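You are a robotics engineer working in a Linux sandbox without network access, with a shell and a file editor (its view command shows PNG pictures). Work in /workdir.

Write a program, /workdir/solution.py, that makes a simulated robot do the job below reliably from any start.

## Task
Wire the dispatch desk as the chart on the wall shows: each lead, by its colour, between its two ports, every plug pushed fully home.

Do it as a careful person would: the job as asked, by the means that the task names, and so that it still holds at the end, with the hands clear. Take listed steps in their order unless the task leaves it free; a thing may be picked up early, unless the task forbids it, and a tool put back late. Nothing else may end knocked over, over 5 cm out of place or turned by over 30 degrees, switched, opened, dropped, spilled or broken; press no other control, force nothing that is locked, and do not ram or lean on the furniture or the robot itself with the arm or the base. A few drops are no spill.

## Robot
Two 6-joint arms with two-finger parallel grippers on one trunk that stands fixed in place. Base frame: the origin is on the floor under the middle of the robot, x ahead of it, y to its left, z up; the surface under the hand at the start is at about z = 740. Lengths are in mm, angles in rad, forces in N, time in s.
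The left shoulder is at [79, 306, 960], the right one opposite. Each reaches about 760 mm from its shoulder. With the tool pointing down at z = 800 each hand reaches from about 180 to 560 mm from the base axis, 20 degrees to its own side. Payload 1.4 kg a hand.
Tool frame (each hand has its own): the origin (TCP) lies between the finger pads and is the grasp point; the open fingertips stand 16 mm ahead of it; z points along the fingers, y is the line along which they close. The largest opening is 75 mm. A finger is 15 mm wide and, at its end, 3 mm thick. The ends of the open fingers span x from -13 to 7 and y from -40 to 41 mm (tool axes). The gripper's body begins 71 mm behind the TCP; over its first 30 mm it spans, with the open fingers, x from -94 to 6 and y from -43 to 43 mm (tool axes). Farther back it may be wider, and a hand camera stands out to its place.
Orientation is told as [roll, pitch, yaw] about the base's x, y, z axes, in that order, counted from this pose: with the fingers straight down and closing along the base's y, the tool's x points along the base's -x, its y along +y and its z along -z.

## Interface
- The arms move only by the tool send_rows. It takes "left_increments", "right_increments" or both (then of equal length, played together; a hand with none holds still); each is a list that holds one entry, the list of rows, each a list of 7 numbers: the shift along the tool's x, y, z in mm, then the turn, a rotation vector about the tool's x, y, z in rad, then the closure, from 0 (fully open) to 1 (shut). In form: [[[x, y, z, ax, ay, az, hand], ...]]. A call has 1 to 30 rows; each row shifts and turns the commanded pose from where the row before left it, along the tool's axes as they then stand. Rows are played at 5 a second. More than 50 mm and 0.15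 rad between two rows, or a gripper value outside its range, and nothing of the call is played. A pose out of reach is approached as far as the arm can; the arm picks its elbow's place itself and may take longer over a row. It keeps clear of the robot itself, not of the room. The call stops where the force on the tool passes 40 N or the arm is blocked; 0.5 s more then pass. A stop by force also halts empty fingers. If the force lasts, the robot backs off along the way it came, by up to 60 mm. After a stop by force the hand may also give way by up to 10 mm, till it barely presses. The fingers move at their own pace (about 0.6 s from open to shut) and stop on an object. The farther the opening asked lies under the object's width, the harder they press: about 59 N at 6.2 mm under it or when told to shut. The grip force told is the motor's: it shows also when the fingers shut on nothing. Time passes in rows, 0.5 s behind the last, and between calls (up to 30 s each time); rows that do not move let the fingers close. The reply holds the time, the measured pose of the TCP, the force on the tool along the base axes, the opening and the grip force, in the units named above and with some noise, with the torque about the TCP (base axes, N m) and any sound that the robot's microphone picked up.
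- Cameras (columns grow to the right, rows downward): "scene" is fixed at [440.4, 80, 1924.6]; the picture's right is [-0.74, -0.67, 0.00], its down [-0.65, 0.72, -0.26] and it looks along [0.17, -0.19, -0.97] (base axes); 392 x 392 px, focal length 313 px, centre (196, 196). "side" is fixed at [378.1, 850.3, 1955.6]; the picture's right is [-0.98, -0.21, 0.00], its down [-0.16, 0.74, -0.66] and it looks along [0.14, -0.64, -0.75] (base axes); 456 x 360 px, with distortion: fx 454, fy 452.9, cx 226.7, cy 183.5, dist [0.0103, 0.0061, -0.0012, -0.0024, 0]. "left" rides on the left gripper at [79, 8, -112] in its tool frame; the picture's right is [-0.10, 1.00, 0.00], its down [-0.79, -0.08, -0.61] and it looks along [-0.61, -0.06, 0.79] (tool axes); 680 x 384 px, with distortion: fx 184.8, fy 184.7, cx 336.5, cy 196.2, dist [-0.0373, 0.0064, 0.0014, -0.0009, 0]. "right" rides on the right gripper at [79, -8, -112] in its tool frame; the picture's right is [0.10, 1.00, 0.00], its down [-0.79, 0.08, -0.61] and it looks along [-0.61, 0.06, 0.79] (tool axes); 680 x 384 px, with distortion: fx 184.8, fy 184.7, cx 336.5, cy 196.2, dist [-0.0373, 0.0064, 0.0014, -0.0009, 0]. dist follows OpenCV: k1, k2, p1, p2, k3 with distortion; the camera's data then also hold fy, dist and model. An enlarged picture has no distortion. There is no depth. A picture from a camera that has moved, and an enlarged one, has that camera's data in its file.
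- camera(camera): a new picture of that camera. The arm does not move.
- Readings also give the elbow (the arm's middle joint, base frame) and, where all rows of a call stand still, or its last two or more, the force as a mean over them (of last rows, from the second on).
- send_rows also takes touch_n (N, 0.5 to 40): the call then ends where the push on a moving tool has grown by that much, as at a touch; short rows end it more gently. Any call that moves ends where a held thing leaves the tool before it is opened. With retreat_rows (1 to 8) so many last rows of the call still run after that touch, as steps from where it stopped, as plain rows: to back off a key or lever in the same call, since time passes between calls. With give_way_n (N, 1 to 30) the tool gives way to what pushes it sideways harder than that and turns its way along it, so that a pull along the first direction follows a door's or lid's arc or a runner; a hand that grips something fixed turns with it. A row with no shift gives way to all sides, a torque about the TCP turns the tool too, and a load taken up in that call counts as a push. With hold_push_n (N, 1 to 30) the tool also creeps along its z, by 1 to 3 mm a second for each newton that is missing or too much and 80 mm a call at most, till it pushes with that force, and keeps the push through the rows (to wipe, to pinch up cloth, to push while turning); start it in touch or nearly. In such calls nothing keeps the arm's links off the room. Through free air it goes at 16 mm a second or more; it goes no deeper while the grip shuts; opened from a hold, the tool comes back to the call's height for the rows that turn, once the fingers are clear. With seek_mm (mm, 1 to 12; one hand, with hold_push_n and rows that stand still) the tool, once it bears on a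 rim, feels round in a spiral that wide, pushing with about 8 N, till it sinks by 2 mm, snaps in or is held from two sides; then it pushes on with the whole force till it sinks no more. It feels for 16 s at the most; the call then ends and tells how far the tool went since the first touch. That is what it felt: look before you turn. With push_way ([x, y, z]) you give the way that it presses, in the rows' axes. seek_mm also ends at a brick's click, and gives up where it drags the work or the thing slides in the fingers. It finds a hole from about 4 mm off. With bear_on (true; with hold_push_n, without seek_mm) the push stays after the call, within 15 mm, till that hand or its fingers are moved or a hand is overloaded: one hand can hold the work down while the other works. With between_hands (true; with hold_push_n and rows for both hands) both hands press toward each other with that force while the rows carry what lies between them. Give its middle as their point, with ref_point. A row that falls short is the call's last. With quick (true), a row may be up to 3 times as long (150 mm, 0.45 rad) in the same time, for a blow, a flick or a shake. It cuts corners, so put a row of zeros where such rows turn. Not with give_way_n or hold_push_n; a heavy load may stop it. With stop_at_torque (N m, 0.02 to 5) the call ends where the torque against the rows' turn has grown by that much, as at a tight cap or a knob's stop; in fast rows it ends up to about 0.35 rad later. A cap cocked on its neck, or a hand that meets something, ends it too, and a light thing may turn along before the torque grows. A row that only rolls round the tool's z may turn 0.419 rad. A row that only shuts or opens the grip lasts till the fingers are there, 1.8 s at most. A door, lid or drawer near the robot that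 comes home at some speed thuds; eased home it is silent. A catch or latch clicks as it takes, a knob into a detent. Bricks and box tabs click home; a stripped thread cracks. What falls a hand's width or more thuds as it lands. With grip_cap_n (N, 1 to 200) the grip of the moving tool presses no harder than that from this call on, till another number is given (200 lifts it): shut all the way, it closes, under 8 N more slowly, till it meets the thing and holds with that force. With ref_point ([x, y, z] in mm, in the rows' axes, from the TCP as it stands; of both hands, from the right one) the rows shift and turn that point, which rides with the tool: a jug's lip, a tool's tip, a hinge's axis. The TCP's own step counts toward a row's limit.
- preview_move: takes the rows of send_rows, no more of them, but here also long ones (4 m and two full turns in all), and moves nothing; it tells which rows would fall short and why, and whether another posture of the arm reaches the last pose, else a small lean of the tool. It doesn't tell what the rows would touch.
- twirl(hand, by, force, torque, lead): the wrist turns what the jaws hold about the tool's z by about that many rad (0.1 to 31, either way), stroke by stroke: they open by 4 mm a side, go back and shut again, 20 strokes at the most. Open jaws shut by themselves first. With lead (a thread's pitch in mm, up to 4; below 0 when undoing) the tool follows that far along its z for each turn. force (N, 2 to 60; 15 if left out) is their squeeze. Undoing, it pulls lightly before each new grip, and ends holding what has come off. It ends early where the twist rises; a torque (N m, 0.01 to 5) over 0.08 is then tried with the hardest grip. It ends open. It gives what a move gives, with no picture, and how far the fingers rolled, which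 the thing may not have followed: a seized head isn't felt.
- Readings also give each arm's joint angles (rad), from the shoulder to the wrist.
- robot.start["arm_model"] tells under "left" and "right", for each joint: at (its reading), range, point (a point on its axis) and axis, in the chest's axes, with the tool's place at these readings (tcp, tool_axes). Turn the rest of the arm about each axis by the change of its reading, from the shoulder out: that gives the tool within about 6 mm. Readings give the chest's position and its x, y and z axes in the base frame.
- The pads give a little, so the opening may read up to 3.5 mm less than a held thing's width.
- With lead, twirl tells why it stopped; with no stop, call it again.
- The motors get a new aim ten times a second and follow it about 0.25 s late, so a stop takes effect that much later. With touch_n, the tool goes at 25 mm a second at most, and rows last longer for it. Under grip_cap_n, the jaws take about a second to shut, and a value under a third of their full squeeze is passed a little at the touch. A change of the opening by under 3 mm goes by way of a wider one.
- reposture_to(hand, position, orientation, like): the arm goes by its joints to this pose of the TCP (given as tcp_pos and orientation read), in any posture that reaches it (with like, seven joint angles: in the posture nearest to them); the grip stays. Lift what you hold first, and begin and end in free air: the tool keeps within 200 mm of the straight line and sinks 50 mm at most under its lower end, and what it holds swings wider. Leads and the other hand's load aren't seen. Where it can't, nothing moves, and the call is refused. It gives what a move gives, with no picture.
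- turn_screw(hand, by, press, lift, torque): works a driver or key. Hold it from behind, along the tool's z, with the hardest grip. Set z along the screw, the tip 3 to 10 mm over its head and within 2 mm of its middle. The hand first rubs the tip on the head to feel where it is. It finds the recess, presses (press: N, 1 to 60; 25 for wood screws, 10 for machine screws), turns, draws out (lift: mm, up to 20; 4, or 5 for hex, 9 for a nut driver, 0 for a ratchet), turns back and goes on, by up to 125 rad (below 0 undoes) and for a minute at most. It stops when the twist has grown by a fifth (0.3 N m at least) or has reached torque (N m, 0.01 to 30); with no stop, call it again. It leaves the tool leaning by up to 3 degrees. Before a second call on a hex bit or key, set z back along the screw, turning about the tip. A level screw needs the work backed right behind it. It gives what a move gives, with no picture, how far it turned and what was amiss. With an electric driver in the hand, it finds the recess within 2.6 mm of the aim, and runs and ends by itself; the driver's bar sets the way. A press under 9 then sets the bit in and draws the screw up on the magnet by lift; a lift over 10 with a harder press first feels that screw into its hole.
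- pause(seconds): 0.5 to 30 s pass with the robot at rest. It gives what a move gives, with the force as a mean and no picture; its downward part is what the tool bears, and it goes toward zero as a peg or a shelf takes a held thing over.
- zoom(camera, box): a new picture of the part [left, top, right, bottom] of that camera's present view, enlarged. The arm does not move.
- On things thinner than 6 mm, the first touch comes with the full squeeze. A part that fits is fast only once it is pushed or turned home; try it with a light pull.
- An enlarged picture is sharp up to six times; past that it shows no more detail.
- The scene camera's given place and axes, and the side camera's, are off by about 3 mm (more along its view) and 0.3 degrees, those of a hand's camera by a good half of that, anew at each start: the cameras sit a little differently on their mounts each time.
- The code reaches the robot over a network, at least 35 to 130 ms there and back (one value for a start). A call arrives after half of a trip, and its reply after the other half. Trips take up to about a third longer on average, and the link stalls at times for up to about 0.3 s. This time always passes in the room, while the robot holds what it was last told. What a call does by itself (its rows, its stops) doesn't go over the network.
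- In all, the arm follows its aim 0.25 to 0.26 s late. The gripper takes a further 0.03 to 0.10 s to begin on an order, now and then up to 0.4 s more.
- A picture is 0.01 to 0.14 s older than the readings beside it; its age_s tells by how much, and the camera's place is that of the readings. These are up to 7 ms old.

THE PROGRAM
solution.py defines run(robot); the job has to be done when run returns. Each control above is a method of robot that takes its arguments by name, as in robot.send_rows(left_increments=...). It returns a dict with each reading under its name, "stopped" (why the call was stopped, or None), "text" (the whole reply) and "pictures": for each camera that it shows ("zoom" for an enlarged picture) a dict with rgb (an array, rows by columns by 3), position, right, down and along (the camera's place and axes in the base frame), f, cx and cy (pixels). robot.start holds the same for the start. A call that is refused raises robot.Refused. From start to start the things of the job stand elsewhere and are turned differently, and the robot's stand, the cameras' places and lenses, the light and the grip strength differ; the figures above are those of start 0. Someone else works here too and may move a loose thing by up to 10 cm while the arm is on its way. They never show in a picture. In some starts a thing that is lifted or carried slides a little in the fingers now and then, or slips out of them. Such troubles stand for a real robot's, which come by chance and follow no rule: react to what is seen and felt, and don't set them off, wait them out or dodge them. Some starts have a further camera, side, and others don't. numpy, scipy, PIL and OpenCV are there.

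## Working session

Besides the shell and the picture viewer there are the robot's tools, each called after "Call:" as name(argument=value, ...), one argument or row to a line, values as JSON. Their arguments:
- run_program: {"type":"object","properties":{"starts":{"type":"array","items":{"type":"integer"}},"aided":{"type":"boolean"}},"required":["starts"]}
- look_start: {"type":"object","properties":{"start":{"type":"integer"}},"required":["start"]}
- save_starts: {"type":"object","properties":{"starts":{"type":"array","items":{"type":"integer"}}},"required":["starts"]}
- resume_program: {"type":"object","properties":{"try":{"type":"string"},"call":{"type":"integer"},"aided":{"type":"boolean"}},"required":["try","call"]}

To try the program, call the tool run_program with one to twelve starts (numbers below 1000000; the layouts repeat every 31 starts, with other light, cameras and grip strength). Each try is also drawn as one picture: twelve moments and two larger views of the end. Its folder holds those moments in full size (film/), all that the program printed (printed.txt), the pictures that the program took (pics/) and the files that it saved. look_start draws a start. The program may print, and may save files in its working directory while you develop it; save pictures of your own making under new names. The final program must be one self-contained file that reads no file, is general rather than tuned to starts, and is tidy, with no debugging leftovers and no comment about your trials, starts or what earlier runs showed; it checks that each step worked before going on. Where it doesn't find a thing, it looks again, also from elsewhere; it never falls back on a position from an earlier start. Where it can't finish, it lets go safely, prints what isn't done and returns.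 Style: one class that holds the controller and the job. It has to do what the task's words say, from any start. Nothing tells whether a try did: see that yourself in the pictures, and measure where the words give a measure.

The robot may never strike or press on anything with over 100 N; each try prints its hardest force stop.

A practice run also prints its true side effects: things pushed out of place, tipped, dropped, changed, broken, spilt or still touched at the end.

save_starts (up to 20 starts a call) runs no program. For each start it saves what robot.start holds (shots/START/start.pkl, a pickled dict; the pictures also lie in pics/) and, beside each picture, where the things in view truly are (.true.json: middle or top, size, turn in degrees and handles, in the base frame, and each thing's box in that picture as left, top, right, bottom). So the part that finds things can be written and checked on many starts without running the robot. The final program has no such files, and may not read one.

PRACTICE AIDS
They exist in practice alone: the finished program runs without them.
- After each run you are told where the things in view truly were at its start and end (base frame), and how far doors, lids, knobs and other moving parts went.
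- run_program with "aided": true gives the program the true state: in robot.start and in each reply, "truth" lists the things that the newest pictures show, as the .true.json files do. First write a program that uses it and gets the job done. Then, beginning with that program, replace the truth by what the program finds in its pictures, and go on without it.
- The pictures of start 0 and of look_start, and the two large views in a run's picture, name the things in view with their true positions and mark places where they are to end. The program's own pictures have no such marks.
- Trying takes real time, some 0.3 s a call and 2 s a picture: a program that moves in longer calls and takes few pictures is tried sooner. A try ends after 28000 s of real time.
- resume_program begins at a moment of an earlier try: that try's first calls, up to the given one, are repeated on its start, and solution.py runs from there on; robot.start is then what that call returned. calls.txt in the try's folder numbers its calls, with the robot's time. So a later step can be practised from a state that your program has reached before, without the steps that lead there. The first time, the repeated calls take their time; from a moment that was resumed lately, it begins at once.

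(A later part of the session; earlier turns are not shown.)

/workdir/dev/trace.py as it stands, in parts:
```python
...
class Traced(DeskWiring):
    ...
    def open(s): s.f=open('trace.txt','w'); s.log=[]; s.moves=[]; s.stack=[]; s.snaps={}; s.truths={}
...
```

```bash
cd /workdir && sed -n 248,304p src/n_job.py; echo ......; sed -n 560,949p src/n_job.py
```

```text
        if self.tugged != port.colour and self.covered(port.colour, plug.kind, level):
            return None
        clutter = {at: self.clutter(port.colour, plug.kind, level, at) for at in (GRIP_AT, 23, 14, 7)}
        tried = [old for old in self.tried if old.port.colour == port.colour and same_plug(level, old.plug)]
        options = []
        for hand, lean, yaw, at, tilt in product(self.hands, (LEAN, LEAN + 6, 20, 0, -20), (0, 180), clutter,
                                                 (0, 14, -14)):
            on_plug = grasp_on(PLUGS[plug.kind].height, yaw, lean, at)
            tool = level @ pose(about("x", tilt)) @ on_plug
            room, space = self.can_grasp(hand, tool)
            if space < 0:
                continue
            crowded = clutter[at] >= 0.25
            direct = (lean >= LEAN and yaw == 0 and at >= GRIP_AT and not (crowded and plug.kind == "barrel")
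                      and self.can_plug(hand, port, on_plug, 7.0))
            way = (hand.name, lean, yaw, at, tilt)
            cost = (abs(at - GRIP_AT) * 4 + lean - LEAN + 150 * clutter[at] + 6 * abs(tilt) if direct else
                    110 + abs(at - 14) + abs(lean - 10) / 2 + yaw / 3 + 60 * clutter[at] + 3 * abs(tilt))
            cost += 300 * max(0, 0.18 - room) + 10 * max(0, 14 - space)
            cost += sum(40 * old.phantom + 12 * sum(new == used for new, used in zip(way, old.way)) for old in tried)
            options.append(Record(hand=hand, port=port, way=way, plug=level, tool=tool, cost=cost, direct=direct,
                                  gap=6.0 if clutter[at] > 0.03 else 10.0, crowded=crowded, phantom=False))
        options.sort(key=lambda grasp: grasp.cost)
        if not options or options[0].direct:
            return next(iter(options), None)
        return min({grasp.hand.name: grasp for grasp in options[::-1] if not grasp.direct}.values(),
                   key=lambda grasp: grasp.cost + 0.5 * self.resting_place(
                       grasp.hand, port, level, inverse(level) @ grasp.tool, False)[0])

    def next_grasp(self, pairs):
        """Chooses among a lead's plugs; the end that pulls the other after it is the better."""
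        grasps = [grasp for grasp in (self.best_grasp(*pair) for pair in pairs) if grasp and grasp.cost < 400]
        return min(grasps, default=None, key=lambda grasp: grasp.cost - sum(
            np.linalg.norm(middle_of(plug.pose) - self.port_pose(grasp.port)[:3, 3])
            for port, plug in pairs if port is not grasp.port))

    def resting_place(self, hand, port, here, on_plug, on_side):
        """Where to lay a plug taken from here so that a hand can take it for plugging, as (cost, pose).

        Its cable may turn it back some way. One that is held on its side is set on an edge, to fall flat.
        """
        wanted = grasp_on(PLUGS[port.kind].height, 0, LEAN, GRIP_AT)
        takers = [taker for taker in self.hands if self.room(taker, self.port_pose(port) @ wanted) > 0.12]
        before = apply(self.port_pose(port), (-130, 0, 0))[:2]
        anchor = apply(self.port_pose(self.partner(port)), (-TAIL - 30, 0, 0))[:2]
        spots = corners(np.arange(self.desk.edge + 90, self.desk.front - 75, 11),
                        self.desk.points[0, 80:-80:17, 1], 0)[:, :2]
        moves = spots - middle_of(here)[:2]
        berth = 32 + 0.5 * np.maximum(0, spots[:, 0] - self.desk.front + 150)
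        costs = (0.4 * np.linalg.norm(moves, axis=1) + 0.4 * np.maximum(0, -moves @ here[:2, 0])
                 + 0.35 * np.linalg.norm(spots - before, axis=1) + 30 * self.on_map(self.desk.in_loop, spots)
                 + 4 * np.maximum(0, berth - self.on_map(self.distance_map(port.colour), spots)))
        if self.partner(port).filled:
            slack = max(np.linalg.norm(place - anchor) for place in (middle_of(here)[:2], before))
            costs += 8 * np.maximum(0, np.linalg.norm(spots - anchor, axis=1) - max(slack - 30, 150))
        best = 999, here
        for index, yaw, roll in product(np.argsort(costs)[:240:3], range(-120, 121, 20), (52, -52) if on_side else (0,)):
......
    def find_offered(self, hand, grips):
        """How far from its reckoned pose the other hand sees the held plug, from before both of its grips."""
        helper, shifts, scores = self.other(hand), grid((15, 1), (15, 1), (15, 1)), []
        plug = self.tool(hand) @ self.held(hand) @ pose(about("x", 90))
        for tool in grips:
            self.travel(helper, tool @ pose(None, (0, 0, -HOVER)))
            view = self.view(helper.name, self.close_view(helper, plug[:3, 3], 130), self.camera(helper), hand.plug.colour)
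            scores.append(outline_scores(view, hand.plug.kind, plug, shifts))
        best = np.argmax(sum(scores) - np.linalg.norm(shifts, axis=1) / 50)
        if min(each[best] for each in scores) < 0.15:
            raise RuntimeError(f"the {helper.name} hand does not see the {hand.plug.colour} plug")
        return plug[:3, 3] + shifts[best]

    def grip_nose(self, helper, tool, across):
        """Closes the fingers on a plug from the front, ever farther on till they feel its body's width."""
        for ahead in (-20, -8):
            self.steer(helper, tool @ pose(None, (0, 0, ahead)), 12.0)
        for ahead in range(0, 13, 3):
            self.steer(helper, tool @ pose(None, (0, 0, ahead)))
            excess = self.grip(helper, 0.0) + PAD_GIVE - across
            if excess > 2:
                break
            if excess > -1.4:
                return
            self.grip(helper, 40.0)
        raise RuntimeError(f"the {helper.name} hand got no hold of the plug")

    def hand_back(self, hand, rolled):
        """The other hand rolls the plug between the opened fingers, which grip it again clear of that hand."""
        for back in (0, 4, 8):
            self.grip(hand, 32.0)
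            for pace in (20.0, 8.0, 8.0):
                self.steer(self.other(hand), rolled @ pose(None, (0, 0, -back)), pace)
            width = self.grip(hand, 0.0) + PAD_GIVE
            if width < PLUGS[hand.plug.kind].width + 1.5:
                break
        return width

    def turn_flat(self, hand, port):
        """The other hand takes the held plug by its nose, gives it a quarter turn and hands it back."""
        helper, size = self.other(hand), PLUGS[port.kind]
        plug, (first, last) = self.meeting_place(hand, port)
        port.rolls += 1
        self.travel(hand, plug @ inverse(self.held(hand)), 80.0)
        helper.opening = 40.0
        try:
            shift = self.find_offered(hand, (last, first)) - plug[:3, 3]
            self.grip_nose(helper, shifted(first, shift), size.width if abs(first[2, 1]) > 0.5 else size.height)
            depth = -apply(inverse(self.tool(hand) @ self.held(hand)) @ self.tool(helper), FINGERTIP[0])[0]
            drawn = pose(None, (0, 0, -0.7 * max(0, depth - NOSE_GRIP)))
            width = self.hand_back(hand, self.tool(helper) @ inverse(first) @ last @ drawn)
        finally:
            self.let_go(helper)
            self.park(helper)
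        self.check_hold(hand)
        hand.plug.on_side = width < (size.width + size.height) / 2

    # ---- plugging

    def tip(self, hand, port):
        """Where the held plug's tip is: how deep in the port, and how far left of it and above it."""
        return apply(inverse(self.port_pose(port)) @ self.tool(hand) @ self.held(hand),
                     (PLUGS[port.kind].tip[0], 0, 0))

    def tool_at(self, hand, port, tip):
        """The tool's pose that holds the plug square to its port, with the tip at this place."""
        return (self.port_pose(port) @ pose(None, np.subtract(tip, (PLUGS[port.kind].tip[0], 0, 0)))
                @ inverse(self.held(hand)))

    def line_of_sight(self, hand):
        """The way from the camera to the held plug's tip, in the plug's axes, per mm of depth."""
        way = (PLUGS[hand.plug.kind].tip[0], 0, 0) - inverse(hand.plug.in_camera)[:3, 3]
        return way / way[0]

    def look_at_port(self, hand, port, width, fresh=None):
        """Measures the port's front; returns the picture."""
        picture = self.close_view(hand, apply(self.port_pose(port), (0, 0.2 * port.across, -8)), width)
        if port.device not in self.track(hand, picture, fresh) and not fresh:
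            self.loosen(self.devices[port.device], (12, 12, 6))
            if port.device not in self.track(hand, picture):
                return None
        return picture

    def bring(self, hand, port, lowest):
        """Carries the plug to a place beside its port, from where the front is measured."""
        side = np.sign(apply(inverse(self.port_pose(port)), self.port_pose(self.partner(port))[:3, 3])[1])
        self.loosen(self.devices[port.device], (1, 1, 0.5))
        for tip in ((-48, 32 * side, 22), (-48, -32 * side, 36)):
            self.travel(hand, self.tool_at(hand, port, tip), lowest)
            picture = self.look_at_port(hand, port, 240)
            if picture:
                self.measure_hold(hand, "beside the port", 1.1, picture)
                return
        self.calibrated = False
        raise RuntimeError(f"the {port.device} is not where it was")

    def off_course(self, hand, port, offset):
        """How far the tip is from the camera's line of sight to a point of the port's mouth."""
        tip = self.tip(hand, port)
        return tip - offset - tip[0] * self.line_of_sight(hand)

    def advance(self, hand, port, step, correction=(0, 0, 0)):
        """Moves the aim on by a step in the port's axes; the three big joints alone add a correction."""
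        tool, way = self.tool(hand), self.port_pose(port)[:3, :3]
        change = self.angles_for(hand, shifted(tool, way @ step)) - self.angles_for(hand, tool)
        _, axes, points = arm_chain(hand.arm, joint_angles(hand.arm, tool))
        change[:3] += np.linalg.solve(np.cross(axes, tool[:3, 3] - points)[:3].T, way @ correction)
        self.ease(hand, joint_angles(hand.arm, hand.aim) + change, 4.0)

    def aim(self, hand, port, offset):
        """Moves the tip up to the mouth of the port, and comes up anew until pictures show it on course.

        It goes along the camera's line of sight, so that an error in the plug's distance does no harm,
        and in even steps, so that the play and the friction of the joints stay taken up the same way.
        """
        def miss():
            return np.abs(self.off_course(hand, port, offset)).max()

        def glide(depth):
            for _ in range(6):
                if self.tip(hand, port)[0] < depth - 1.4:
                    self.advance(hand, port, 2.8 * self.line_of_sight(hand), -0.6 * self.off_course(hand, port, offset))

        for again in range(4):
            for depth, pace in ((-29, 12.0), (-21, 4.0), (-15, 4.0)):
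                self.steer(hand, self.tool_at(hand, port, offset + depth * self.line_of_sight(hand)), pace)
                self.check_lag(hand)
            glide(-9.5)
            self.measure_hold(hand, "before the port", 1.1, self.look_at_port(hand, port, 140, port.device))
            if not self.can_plug(hand, port, inverse(self.held(hand)), -3.0):
                raise RuntimeError(f"the {port.colour} plug has slid in the fingers")
            askew = np.linalg.norm(twist_between(self.tool(hand), self.tool_at(hand, port, offset))[3:])
            if again == 3 or (miss() < 2.8 and askew < 0.06):
                unsure = miss() > 1.2
                glide(-3.5)
                if unsure:
                    self.look_at_port(hand, port, 140, port.device)
                if miss() < 1.1 + 0.2 * again:
                    return

    def feed(self, hand, port, offset):
        """Goes on until the tip meets resistance."""
        correction = -0.6 * self.off_course(hand, port, offset)
        for depth in np.arange(self.tip(hand, port)[0], 12, 3):
            self.advance(hand, port, 3 * self.line_of_sight(hand) * (1, depth < 1.5, depth < 1.5), correction)
            correction = np.zeros(3)
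            if self.tip(hand, port)[0] < depth + 0.5:
                break

    def press(self, hand, port, push, down=0.0):
        """Winds up the soft joints so that the tip pushes into the port and down, the plug staying square."""
        tool = self.tool_at(hand, port, self.tip(hand, port))
        force = self.port_pose(port)[:3, :3] @ (push, 0, -down)
        point = apply(self.held(hand), (PLUGS[port.kind].tip[0] - 2, 0, 0))
        angles = (self.angles_for(hand, tool)
                  + joint_torques(hand.arm, joint_angles(hand.arm, tool), force, point) / STIFFNESS)
        played = self.play(hand, self.ramp_to(hand, joint_angles(hand.arm, hand.aim), angles, 40.0))
        self.check_hold(hand)
        return played

    def push_home(self, hand, port, entered):
        """Pushes ever harder, and also down so that the device stays put; returns whether it snapped.

        The push ends early where the tip slides off, the device gives way or the tip has not entered.
        """
        self.heard.discard("snap")
        depths = [self.tip(hand, port)[0]]
        for push in (5, 8, 11, 13, 15, 17, 19, 21):
            played = self.press(hand, port, push, 1.1 * (push - 5))
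            depth, left, up = self.tip(hand, port)
            depths.append(depth)
            if ("snap" in self.heard or not played or abs(left) > 8 or up < -6.5
                    or depth - depths[0] - FLEX * (push - 3) > PLUGS[port.kind].tip[0] + 2
                    or (push >= 13 and not entered and depth - depths[1] < 0.15 * (push - 5))):
                break
        self.press(hand, port, 0.0)
        self.loosen(self.devices[port.device], (2, 1.5, 1))
        return "snap" in self.heard

    def press_tight(self, hand, port):
        """Presses a plug the rest of its way, for it snaps a little before it is home, and lets go."""
        for push in (9, 15, 15, 15, 0):
            self.press(hand, port, push, 1.1 * max(0, push - 5))
        self.let_go(hand)

    def back_out(self, hand, port):
        """Pulls lightly; returns whether the plug came free, which one that is home does not."""
        first = self.tip(hand, port)[0]
        for pull in (2.0, 3.5, 5.0, 6.5, 8.0):
            self.press(hand, port, -pull, -0.7 * pull)
            if self.tip(hand, port)[0] + FLEX * pull < first - 4:
                self.command(hand, self.angles_for(hand, self.tool_at(hand, port, (-30, 0, 10))), 15.0)
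                return True
        self.press(hand, port, 0.0)
        return False

    def grip_in_port(self, hand, port, plug, shifts):
        """Grips a plug that hangs in its port, the tool coming by way of these shifts."""
        on_plug = grasp_on(PLUGS[port.kind].height, 0, LEAN, GRIP_AT)
        plug, hand.plug = self.port_pose(port) if plug is None else plug, None
        self.grip(hand, PLUGS[port.kind].width + 12)
        for shift in shifts:
            self.steer(hand, plug @ pose(None, shift) @ on_plug, 15.0)
        self.grip(hand, 0.0)
        hand.plug = Record(colour=port.colour, kind=port.kind, on_side=False, taken_from=plug, views={},
                           in_camera=inverse(on_plug @ self.camera_on_tool(hand)))
        self.check_hold(hand)

    def seat(self, hand, port):
        """Pushes the plug home and lets go, or else draws it out; one that jams is gripped anew, squarely."""
        for again in (False, True):
            if again:
                self.grip_in_port(hand, port, self.port_pose(port) @ pose(None, (-4, 0, 0)), [(0, 0, 0)] * 2)
            if self.push_home(hand, port, again):
                port.snapped = True
            elif self.back_out(hand, port):
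                port.snapped = False
                return
            if port.snapped:
                break
        port.filled, port.plug_seen, self.failures = True, None, 0
        self.press_tight(hand, port)

    def plug_in(self, hand, port):
        for again in range(3):
            if again:
                self.measure_hold(hand, "drawn back", 0.9)
                if self.held(hand)[2, 0] < np.sin(np.radians(LEAN - 7)):
                    raise RuntimeError(f"the {port.colour} plug has tipped in the fingers")
            offset = AIMS[port.misses % len(AIMS)]
            self.bring(hand, port, 0 if again else 75 if self.partner(port).filled or port.colour in SHORT_LEADS else 110)
            self.aim(hand, port, offset)
            self.feed(hand, port, offset)
            self.seat(hand, port)
            if port.filled:
                return
            port.misses += 1
            self.failures += 1
        raise RuntimeError(f"the {port.colour} plug did not go into the {port.device}")

    # ---- checking the plugs that are in

    def shows_plug(self, port):
        """Whether the last survey shows the lead's colour before this port."""
        spots = apply(self.port_pose(port), corners(range(-28, -13, 2), (-3, 0, 3), 3)
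                      + grid((0, 1), (14, 2), (0, 1))[:, None])
        views = [self.view("scene", tile.picture, tile.camera, port.colour) for tile in self.desk.tiles]
        return max(seen_at(view, view.like, spots).mean(1).max() for view in views) > 0.6

    def look_at_seated(self, port):
        """Brings a hand before a port; returns it, and the pose of the plug there if that stands out."""
        on_plug = grasp_on(PLUGS[port.kind].height, 0, LEAN, GRIP_AT)
        hand = max(self.hands, key=lambda each: self.room(each, self.port_pose(port) @ on_plug))
        self.park(self.other(hand))
        hand.opening, hand.wary = 40.0, True
        self.travel(hand, self.port_pose(port) @ pose(None, (-25, 0, 75)) @ on_plug)
        picture = self.look_at_port(hand, port, 200)
        if not picture:
            self.calibrated = False
            raise RuntimeError(f"the {port.device} is not where it was")
        home = self.port_pose(port)
        score, plug = search_plug(self.view(hand.name, picture, self.camera(hand), port.colour), port.kind,
                                  [home @ pose(about("z", yaw), (-5, 0, 0)) for yaw in range(-12, 13, 4)],
                                  grid((7, 0.5), (2, 0.5), (0, 1)) @ home[:3, :3].T)[0]
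        return hand, plug if score > 0.4 else None

    def inspect(self, port):
        """Looks closely at a plug that may have come loose, and pushes it home again if it still hangs in.

        One that shows from above but does not stand out from its device is tried with the fingers.
        """
        port.inspected = True
        hand, plug = self.look_at_seated(port)
        if plug is None or (inverse(self.port_pose(port)) @ plug)[0, 3] < -2.5:
            snapped, port.snapped, port.filled = port.snapped, False, False
            if plug is not None or self.shows_plug(port):
                self.grip_in_port(hand, port, plug, FROM_ABOVE)
                port.snapped = snapped
                self.seat(hand, port)
                if hand.plug:
                    self.lay_down(hand, port)

    def tighten(self, port):
        """Presses a plug home once more, as later work may have eased it out by tugging at its lead."""
        self.in_doubt.append(port)
        hand, plug = self.look_at_seated(port)
        self.grip_in_port(hand, port, plug, FROM_ABOVE)
        self.press_tight(hand, port)
        self.in_doubt.pop()

    def check_plugs(self):
        """Inspects the plugs that are in doubt; returns whether there were any."""
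        if "pop" in self.heard:
            self.heard.discard("pop")
            self.in_doubt = [port for port in self.ports if port.filled]
        self.in_doubt = self.in_doubt or [port for port in self.ports if port.filled and not port.inspected
                                          and not (port.snapped and self.shows_plug(port))]
        any_in_doubt = bool(self.in_doubt)
        self.in_doubt.sort(key=lambda port: self.port_pose(port)[1, 3])
        while self.in_doubt:
            self.inspect(self.in_doubt.pop())
        return any_in_doubt

    def tighten_plugs(self):
        """Goes along the plugs once the work on the leads is over; returns whether any were left."""
        self.to_tighten = [port for port in self.to_tighten if port.filled]
        any_left = bool(self.to_tighten)
        self.to_tighten.sort(key=lambda port: self.port_pose(port)[1, 3])
        while self.to_tighten and "pop" not in self.heard:
            self.tighten(self.to_tighten.pop())
        return any_left

    # ---- the job

    def handle(self, grasp):
        """Takes one plug, and plugs it in or lays it where it can be taken for that."""
        hand = grasp.hand
        hand.wary, self.tugged = grasp.crowded or self.meets_wiring(grasp.port.colour), None
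        self.tried.append(grasp)
        grasp.port.fumbles += 1
        port = self.take(grasp)
        try:
            if hand.plug.square and self.can_plug(hand, port, inverse(self.held(hand)), 0.0):
                if hand.plug.on_side:
                    self.turn_flat(hand, port)
                if not hand.plug.on_side:
                    self.measure_hold(hand, "lifted", 0.6)
                    if self.can_plug(hand, port, inverse(self.held(hand)), 1.0):
                        self.plug_in(hand, port)
        finally:
            if hand.plug:
                self.lay_down(hand, port)
        grasp.port.fumbles = 0

    def work_on(self, colour):
        """Brings a lead one step on: takes one of its plugs, or else tugs it to where that can be done."""
        self.setbacks[colour] += 1
        for search in (self.search_from_above, self.search_by_hand):
            pairs = self.assign(colour, search(colour))
            ends = [middle_of(plug.pose) for _, plug in pairs if plug.merit > 0.75]
            hanging = self.overhang(colour) if len(ends) < len(self.open_ports(colour)) else None
            if hanging is not None and not (ends and self.setbacks[colour] % 3 == 0):
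                return self.tug(colour, hanging)
            grasp = self.next_grasp(pairs)
            if grasp:
                return self.handle(grasp) if grasp.port.fumbles < 2 else self.tug(colour, middle_of(grasp.plug))
            if ends:
                return self.tug(colour, ends[self.setbacks[colour] % len(ends)])
        spots = find_cable(self.desk.leads[colour], self.desk.points)[0]
        if len(spots) == 0:
            raise RuntimeError(f"the {colour} lead is nowhere on the desk")
        return self.tug(colour, spots[len(spots) * (self.setbacks[colour] % 4) // 4])

    def step(self):
        """Looks at the desk and does the next thing; returns whether there was anything to do."""
        if not self.calibrated or self.failures >= 5:
            self.find_devices()
        if not self.known:
            return False
        self.survey()
        if self.check_plugs():
            return True
        colour = self.next_lead()
        if colour:
            self.to_tighten = list(self.ports)
            self.work_on(colour)
        return bool(colour) or self.tighten_plugs()

    def attempt(self, action, *arguments):
        """Returns what an action returns, or None after telling why it did not work out."""
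        try:
            return action(*arguments)
        except (RuntimeError, self.robot.Refused) as setback:
            print(f"Setback: {setback}.")
            self.failures += 1
            return None

    def run(self):
        for _ in range(110):
            busy = self.attempt(self.step)
            if busy is None:
                for hand in self.hands:
                    if not hand.parked:
                        self.attempt(self.let_go, hand)
            elif not busy:
                break
        self.attempt(self.park)
        for port in self.ports:
            if not (port.filled and port.snapped):
                print(f"Not done: the {port.colour} lead has not snapped into the {port.device}'s {port.label} port.")
```

```bash
cd /workdir && python3 tools/maps.py 030_start4003 && cp view/a.png view/b.png && python3 tools/maps.py 030_start19007 && python3 -c "
from PIL import Image
print(Image.open('view/a.png').size, Image.open('view/b.png').size)"; cat tools/maps.py
```

```text
(1600, 1530) (1600, 1870)
# top views of all surveys of a run: maps.py RUN [first last]
from fake import *
run=sys.argv[1]; log,moves,st=load(run); a,b=(map(int,sys.argv[2:4]) if len(sys.argv)>2 else (0,99999))
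sc=[e for e in log if e['name']=='scene']; ims=[]
for k in range(0,len(sc)-2,3):
    e=sc[k]
    if not a<=e['n']<=b: continue
    J,_=setup(e,st); c=J.device('computer')[:2,3]; pts=desk_points(c-(300,330),c+(40,470)); top=np.zeros(pts.shape,np.float32)
    for j in (0,2,1):
        p=pic(sc[k+j]); v=J.view('scene',p,camera_pose(p),'black'); t=seen_at(v,v.balanced,pts); top[t.any(2)]=t[t.any(2)]
    ims.append(label(cv2.resize(np.uint8(np.clip(top*200,0,255)),None,fx=.5,fy=.5,interpolation=cv2.INTER_AREA),str(e['n']+2)))
sheet(ims,4,'view/a.png')
```

```bash
cd /workdir && cat src/m_core.py
```

```text
# ------------------------------------------------------------------------ the controller and the job

CHART = {"green": (("printer", "USB"), ("computer", "USB 1")),
         "red": (("printer", "24 V"), ("power", "24 V")),
         "black": (("power", "12 V"), ("computer", "12 V")),
         "yellow": (("power", "NET"), ("computer", "NET")),
         "white": (("computer", "USB 2"), ("scale", "USB"))}
SHORT_LEADS = ("yellow", "white")
LEAN = 40.0  # degrees by which the fingers lean ahead, to stay clear of a front while plugging
GRIP_AT = 19.0  # mm behind its shoulder at which a plug is gripped for that
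HOVER = 45.0  # mm above a grasp from where the hand takes a last look
OVER_WIRING = 120.0  # mm above the desk at which open fingers catch no lead that is plugged in
HIGH_GRIP = 3.5  # mm above the desk at which the fingertips stay where cables lie beside a plug
PAD_GIVE = 1.1  # mm by which the opening reads less than a held plug's width
AIMS = np.array([(0, 0, 0.4), (0, 0, 1.0), (0, 0, -1.3), (0, 1.3, 0.6), (0, -1.3, 0.6)])  # off a port's middle
NOSE_GRIP = 5.0  # mm of a plug's body that the other hand grips to turn it
FROM_ABOVE = ((-10, 0, 25), (-3, 0, 8), (0, 0, 0))  # the way of the fingers to a plug in its port
FLEX = 0.3  # mm by which the readings run ahead of the plug for each newton of push

ARM_DOUBT = np.radians([2.5] * 6 + [0.8] * 6 + [0.05, 0.1, 0.15, 0.3, 0.3, 0.3])
ARM_SAG = np.radians([0, 0.2, 0.25, 0.35, 0.2, 0])
MOUNT_DOUBT = spread(1.7, 0.27)
SLACK_DOUBT = spread(1.4, 0.4)
SCENE_DOUBT = np.array([7.0, 7.0])
DEVICE_DOUBT = np.array([60.0, 60.0, 15.0])


class DeskWiring:
    """The controller and the job.

    One Kalman filter holds what the cameras tell: each arm's joint errors, each camera's seat
    on its mount, the slack left over at the present pose, and where the devices stand.
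    A step that does not work out raises RuntimeError, and the job goes on from a new look.
    """

    def __init__(self, robot):
        self.robot = robot
        self.readings = robot.start
        self.heard = set()
        self.state, self.doubt = np.zeros(0), np.zeros((0, 0))
        self.hands = [self.add_hand(name) for name in HANDS]
        self.devices = {name: self.add_unknowns(np.zeros(3), DEVICE_DOUBT) for name in DEVICES}
        self.scene = self.add_unknowns(np.zeros(2), SCENE_DOUBT)
        self.first_doubt = self.doubt.copy()
        self.known, self.calibrated, self.registered = set(), False, False
        self.ports = [Record(colour=colour, device=device, label=label, across=across, kind=kind,
                             filled=False, snapped=False, inspected=False, plug_seen=None, rolls=0, misses=0, fumbles=0)
                      for colour, ends in CHART.items() for device, wanted in ends
                      for label, across, kind in DEVICES[device].ports if label == wanted]
        self.desk = None
        self.desk_colours = {}
        self.setbacks = dict.fromkeys(CHART, 0)
        self.failures = 0
        self.tried = []
        self.tugged = None
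        self.in_doubt, self.to_tighten = [], []

    # ---- the filter

    def add_unknowns(self, values, deviations):
        part = np.arange(len(values)) + len(self.state)
        self.state = np.r_[self.state, values]
        self.doubt = np.pad(self.doubt, (0, len(values)))
        self.doubt[part, part] = np.square(deviations)
        return part

    def add_hand(self, name):
        start = self.robot.start
        hand = Record(name=name, side=1 if name == "left" else -1, lens=start["pictures"][name],
                      arm=build_arm(start["arm_model"][name], np.array(start["chest position"])),
                      errors=self.add_unknowns(np.r_[np.zeros(12), ARM_SAG], ARM_DOUBT),
                      mount=self.add_unknowns(np.zeros(6), MOUNT_DOUBT),
                      slack=self.add_unknowns(np.zeros(6), SLACK_DOUBT),
                      opening=75.0, plug=None, parked=False, wary=False, fingers_seen=False)
        hand.aim = self.read_tool(hand)
        hand.camera = inverse(hand.aim) @ camera_pose(hand.lens)
        return hand

    def read_tool(self, hand):
        rotation = Rotation.from_euler("xyz", self.readings[f"{hand.name}_orientation"]).as_matrix()
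        return pose(rotation @ TOOL_DOWN, self.readings[f"{hand.name}_tcp_pos"])

    def read_angles(self, hand):
        return joint_angles(hand.arm, self.read_tool(hand))

    def tool(self, hand, state=None):
        """Where the tool truly is."""
        state = self.state if state is None else state
        angles = self.read_angles(hand)
        angles = angles + joint_errors(hand.arm, angles, state[hand.errors])
        return nudged(arm_chain(hand.arm, angles)[0], state[hand.slack])

    def angles_for(self, hand, tool):
        """The joint readings at which the tool truly has this pose."""
        true = joint_angles(hand.arm, nudged(tool, -self.state[hand.slack]))
        angles = true
        for _ in range(3):
            angles = true - joint_errors(hand.arm, angles, self.state[hand.errors])
        return angles

    def camera_on_tool(self, hand, state=None):
        return nudged(hand.camera, (self.state if state is None else state)[hand.mount])

    def camera(self, hand, state=None):
        return self.tool(hand, state) @ self.camera_on_tool(hand, state)

    def device(self, name, state=None):
        return flat(*(self.state if state is None else state)[self.devices[name]])

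    def revised(self, parts, residual):
        """The filter's state and doubt after a measurement whose residual depends on some parts."""
        used = np.concatenate(parts)
        root = np.linalg.cholesky(self.doubt[np.ix_(used, used)])
        gain = np.linalg.solve(root, self.doubt[used]).T
        count = len(residual(self.state))
        step, information = solve(lambda x: np.r_[residual(self.state + gain @ x), x],
                                  np.zeros(len(used)), np.full(len(used), 1e-3), 3)
        step, information = solve(lambda x: np.r_[residual(self.state + gain @ x), x],
                                  step, np.full(len(used), 1e-3), 3, count)
        shrink = np.eye(len(used)) - np.linalg.inv(information)
        return self.state + gain @ step, self.doubt - gain @ shrink @ gain.T, step @ step

    def loosen(self, part, deviations):
        self.doubt[part, part] += np.square(deviations)

    def age_slack(self, hand, moved):
        """The slack known at one pose tells less the farther the hand has gone."""
        keep = np.exp(-(np.linalg.norm(moved / spread(150, 40)) + 0.05))
        self.state[hand.slack] *= keep
        self.doubt[hand.slack] *= keep
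        self.doubt[:, hand.slack] *= keep
        self.loosen(hand.slack, SLACK_DOUBT * np.sqrt(1 - keep ** 2))

    # ---- sounds and pictures

    def listen(self, reply):
        self.heard.update(re.findall(r"\b(snap|pop)\b", reply["text"]))
        return reply

    def enlarged(self, name, pixel, factor):
        size = np.array(self.robot.start["pictures"][name]["rgb"].shape[1::-1])
        half = size / np.clip(factor, 1.2, 6.0) / 2
        middle = np.clip(pixel, half, size - half)
        box = [int(round(edge)) for edge in (*(middle - half), *(middle + half))]
        return self.listen(self.robot.zoom(camera=name, box=box))["pictures"]["zoom"]

    def close_view(self, hand, point, width):
        """An enlarged picture that shows about `width` mm around a point."""
        local = apply(inverse(self.camera(hand)), point)
        factor = hand.lens["rgb"].shape[1] * local[2] / (hand.lens["f"] * width)
        return self.enlarged(hand.name, project(hand.lens, local), factor)

    def view(self, name, picture, camera, colour):
        """A picture prepared for finding one colour, with the desk as the measure of its light."""
        desk = desk_colour(picture["rgb"])
        if desk is not None:
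            self.desk_colours[name] = desk
        return prepared(picture, camera, colour, self.desk_colours.get(name, DESK_COLOUR * 200))

    def absorb(self, hand, picture, name, marks):
        """Updates the filter from a front's marks, unless it cannot explain them."""
        def residual(state):
            seen = apply(inverse(self.camera(hand, state)) @ self.device(name, state), marks.places)
            return ((project(picture, seen) - marks.pixels) / marks.doubt[:, None]).ravel()

        state, doubt, surprise = self.revised([hand.errors, hand.mount, hand.slack,
                                               self.devices[name]], residual)
        if surprise > 60 or np.median(np.abs(residual(state))) > 1.6:
            return False
        self.state, self.doubt = state, doubt
        return True

    def discover(self, hand, picture, names):
        """Looks for fronts anywhere in a picture and measures each in a closer one; returns those found."""
        camera, found = self.camera(hand), set()
        planes = [inverse(camera) @ flat(camera[0, 3] + distance, camera[1, 3], yaw)
                  for distance in np.geomspace(135, 440, 23) for yaw in range(-25, 26, 5)]
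        guesses = find_fronts(picture, sorted(names), planes, (260, 60))
        for name in sorted(guesses, key=lambda name: (name not in self.known, -len(DEVICES[name].ports))):
            score, guess = guesses[name]
            if score < 0.42:
                continue
            closer = self.close_view(hand, apply(self.camera(hand) @ guess, (0, 0, DEVICES[name].level)), 230)
            marks = front_marks(closer, name, front_marks(picture, name, guess).pose)
            if marks.distinct >= 2 + sum(2 - port.filled for port in self.ports if port.device == name):
                if name not in self.known:
                    seen = self.camera(hand) @ marks.pose
                    self.state[self.devices[name]] = *seen[:2, 3], heading(seen)
                if self.absorb(hand, closer, name, marks):
                    found.add(name)
        self.known |= found
        return found

    def track(self, hand, picture, fresh=None):
        """Updates the filter from the known fronts in a picture; returns those that it showed.

        The front named as `fresh` has just been measured, so that a single distinct mark will do.
        """
        shown = []
        for name in sorted(self.known, key=lambda name: np.linalg.norm(
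                self.device(name)[:3, 3] - self.tool(hand)[:3, 3])):
            guess = inverse(self.camera(hand)) @ self.device(name)
            places = apply(guess, on_front(*front_drawing(name, 1)[1][:, :2].T))
            if (inverse(guess)[0, 3] > -30 or pixel_size(picture, guess).max() > 2.0
                    or (in_picture(picture, project(picture, places)) & (places[:, 2] > 40)).sum() < 3):
                continue
            marks = front_marks(picture, name, guess)
            if marks.distinct < 4:
                guess = find_fronts(picture, [name], [guess], (25, 25))[name][1]
                marks = max(marks, front_marks(picture, name, guess), key=lambda found: found.distinct)
            needed = 1 if name == fresh and len(marks.places) > 5 else 3
            if marks.distinct >= needed and self.absorb(hand, picture, name, marks):
                shown.append(name)
        return shown

    def look_at_fingers(self, hand):
        """Finds how the camera sits on the hand, from where it sees the fingertips."""
        def residual(state):
            return (project(picture, apply(inverse(self.camera_on_tool(hand, state)), tips))
                    - project(picture, apply(inverse(hand.camera), tips + shifts))).ravel() / 2.5

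        picture = self.close_view(hand, apply(self.tool(hand), (0, 0, 10)), 110)
        view = self.view(hand.name, picture, hand.camera, "black")
        tips = corners(4, np.array([-1, 1]) * (self.readings[f"{hand.name}_opening"] / 2 + 1.7), FINGERTIP[0, 2])
        scores, shifts = zip(*(find_fingertip(view, tip) for tip in tips))
        if min(scores) > 0.4 and np.ptp(shifts, axis=0).max() < 1.1:
            self.state, self.doubt, _ = self.revised([hand.mount], residual)
            hand.fingers_seen = True

    # ---- motion

    def play(self, hand, postures):
        """Sends a hand through commanded postures; returns whether all were played."""
        hand.parked = False
        for first in range(0, len(postures), 30):
            rows = []
            for angles in postures[first:first + 30]:
                step = inverse(hand.aim) @ arm_chain(hand.arm, angles)[0]
                shift, spin = step[:3, 3].round(1), turn_vector(step[:3, :3]).round(3)
                rows.append([*map(float, shift), *map(float, spin), float(1 - hand.opening / 75)])
                hand.aim = hand.aim @ pose(turn(spin), shift)
            before = self.read_tool(hand)
            self.readings = self.listen(self.robot.send_rows(**{f"{hand.name}_increments": [rows]}))
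            self.age_slack(hand, twist_between(before, self.read_tool(hand)))
            if self.readings["stopped"] or "out of reach" in self.readings["text"]:
                hand.aim = self.read_tool(hand)
                return False
        return True

    def ramp_to(self, hand, start, goal, pace):
        """Postures from one to another, the tool going `pace` mm a row at most."""
        twist = twist_between(arm_chain(hand.arm, start)[0], arm_chain(hand.arm, goal)[0])
        count = int(max(np.linalg.norm(twist[:3]) / pace,
                        np.linalg.norm(twist[3:]) / min(0.13, pace / 150))) + 1
        return list(np.linspace(start, goal, count + 1)[1:])

    def command(self, hand, angles, pace=8.0):
        return self.play(hand, self.ramp_to(hand, joint_angles(hand.arm, hand.aim), angles, pace) + [angles])

    def tension(self, hand):
        return joint_angles(hand.arm, hand.aim) - self.read_angles(hand)

    def ease(self, hand, angles, pace):
        """A short move that has to go through, with the plug staying in the fingers."""
        played = self.command(hand, angles, pace)
        self.check_hold(hand)
        if not played:
            raise RuntimeError(f"the {hand.name} arm was stopped")

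    def steer(self, hand, goal, pace=8.0):
        """A short step to a true pose, keeping the tension that carries the joints' friction."""
        self.ease(hand, self.angles_for(hand, goal) + self.tension(hand), pace)

    def grip(self, hand, opening):
        """Sets the fingers and returns the opening that they came to."""
        hand.opening = opening
        self.play(hand, [joint_angles(hand.arm, hand.aim)] * 4)
        return self.readings[f"{hand.name}_opening"]

    def port_pose(self, port):
        """The pose of a plug that is home in this port."""
        return self.device(port.device) @ pose(None, (0, -port.across, DEVICES[port.device].level))

    def box(self, name):
        depth, width, height = DEVICES[name].size
        return self.device(name), (0, -width / 2, 0), (depth, width / 2, height)

    def obstacles(self):
        """The devices and the plugs in them, as boxes."""
        return ([self.box(name) for name in sorted(self.known)]
                + [(self.port_pose(port), (-TAIL - 2, -9, -6), (0, 9, 6)) for port in self.ports if port.filled])

    def room(self, hand, tool):
        """How far (rad) the arm is from its limits with the tool at this pose; 100 mm count as 1."""
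        room = joint_room(hand.arm, joint_angles(hand.arm, tool))
        if room < -0.14:
            return room
        angles = self.angles_for(hand, tool)
        return min(joint_room(hand.arm, angles),
                   clearance(apply(arm_chain(hand.arm, angles)[0], hand_shape(16)), [BEAM]) / 100)

    def path(self, hand, stops):
        """Postures along lines between true poses, bent round the shoulder, the wrist turning as its joints allow."""
        low, high = hand.arm.limits.T + [[0.02], [-0.02]]
        low[2] = 0.3
        ends = [np.clip(self.angles_for(hand, stop), low, high) for stop in stops]
        postures = []
        for first, last in zip(ends, ends[1:]):
            start, goal = (arm_chain(hand.arm, angles)[0][:3, 3] - hand.arm.base for angles in (first, last))
            count = int(max(np.linalg.norm(goal - start) / 24, np.abs(last - first).max() / 0.1)) + 1
            for part in np.arange(1, count + 1) / count:
                rotation = arm_chain(hand.arm, first + (last - first) * part)[0][:3, :3]
                place = start + (goal - start) * part
                berth = min(230, (1 - part) * np.hypot(*start[:2]) + part * np.hypot(*goal[:2]))
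                place[:2] *= max(1, berth / np.hypot(*place[:2]))
                postures.append(np.clip(joint_angles(hand.arm, pose(rotation, hand.arm.base + place)), low, high))
        return postures

    def free_space(self, hand, postures):
        """The least distance of the hand and its plug from any obstacle over some postures."""
        def swept(all_angles):
            tools = [arm_chain(hand.arm, angles)[0] for angles in all_angles]
            return np.vstack([part for tool in tools
                              for part in (hand_points(hand.arm, tool, round(max(hand.opening, 16))), apply(tool, load))])

        load = apply(self.held(hand), corners((13, -TAIL), (-8, 8), -6)) if hand.plug else np.zeros((1, 3))
        true = [angles + joint_errors(hand.arm, angles, self.state[hand.errors]) for angles in postures]
        return min(clearance(swept(true), self.obstacles()), 3 * clearance(swept(postures), [BEAM]))

    def travel(self, hand, goal, lowest=OVER_WIRING):
        """Takes the tool to a true pose, `lowest` mm over the desk or as much higher as it must."""
        start = self.tool(hand)
        needed = min(15.0, self.free_space(hand, [self.read_angles(hand), self.angles_for(hand, goal)]) - 3)
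        routes = []
        for height in DESK + lowest + np.array([0, 35, 80, 135, 190]):
            over = [shifted(end, UP * max(0, height - end[2, 3])) for end in (start, goal)]
            route = self.path(hand, [start, *over, goal])
            routes.append((self.free_space(hand, route), route))
            if routes[-1][0] >= needed:
                break
        postures = [joint_angles(hand.arm, hand.aim)]
        for angles in max(routes, key=lambda each: round(each[0]))[1]:
            if np.abs(angles - postures[-1]).max() > 0.004:
                postures += self.ramp_to(hand, postures[-1], angles, 30.0 if hand.plug else 45.0)
        self.follow(hand, postures[1:] + postures[-1:])

    def follow(self, hand, postures):
        """Plays postures and checks that the arm came along; stepwise where a cable may get caught."""
        for part in np.array_split(postures, len(postures) if hand.wary and hand.opening == 0 else 1):
            self.check_lag(hand, self.play(hand, part))
        hand.aim = nudged(hand.aim, 0.25 * twist_between(hand.aim, self.read_tool(hand)))

    def check_lag(self, hand, played=True):
        """Eases off and gives up the move where something holds the hand back."""
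        lag = twist_between(hand.aim, self.read_tool(hand)) / (spread(16, 3) if hand.opening == 0 else spread(25, 6))
        if not played or np.linalg.norm(lag.reshape(2, 3), axis=1).max() > 1:
            self.command(hand, self.read_angles(hand), 20.0)
            self.check_hold(hand)
            raise RuntimeError(f"something held the {hand.name} arm back")
        self.check_hold(hand)

    def parking_place(self, hand):
        """That of two poses aside in which the hand hides less of the leads from the scene camera."""
        def hiding(tool):
            spots = cast(camera_pose(self.robot.start["pictures"]["scene"]), hand_points(hand.arm, tool, 75))
            return (np.abs(spots[:, :2] - (360, 0)) < (160, 380)).all(1).sum()

        return min(leaning((235, 470 * hand.side, 1000), 40 * hand.side, 0),
                   leaning((400, 480 * hand.side, 1220), 30 * hand.side, 60), key=hiding)

    def park(self, *hands):
        """Takes some hands, or both, out of the view from above."""
        for hand in hands or self.hands:
            if not hand.parked:
                self.travel(hand, self.parking_place(hand))
                hand.parked = True

    def other(self, hand):
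        return next(each for each in self.hands if each is not hand)

    def held(self, hand):
        """The held plug's pose in the tool's frame."""
        return self.camera_on_tool(hand) @ hand.plug.in_camera

    def check_hold(self, hand):
        if hand.plug and self.readings[f"{hand.name}_opening"] < 7.0:
            colour, hand.plug = hand.plug.colour, None
            raise RuntimeError(f"the {colour} plug slipped out of the fingers")
```

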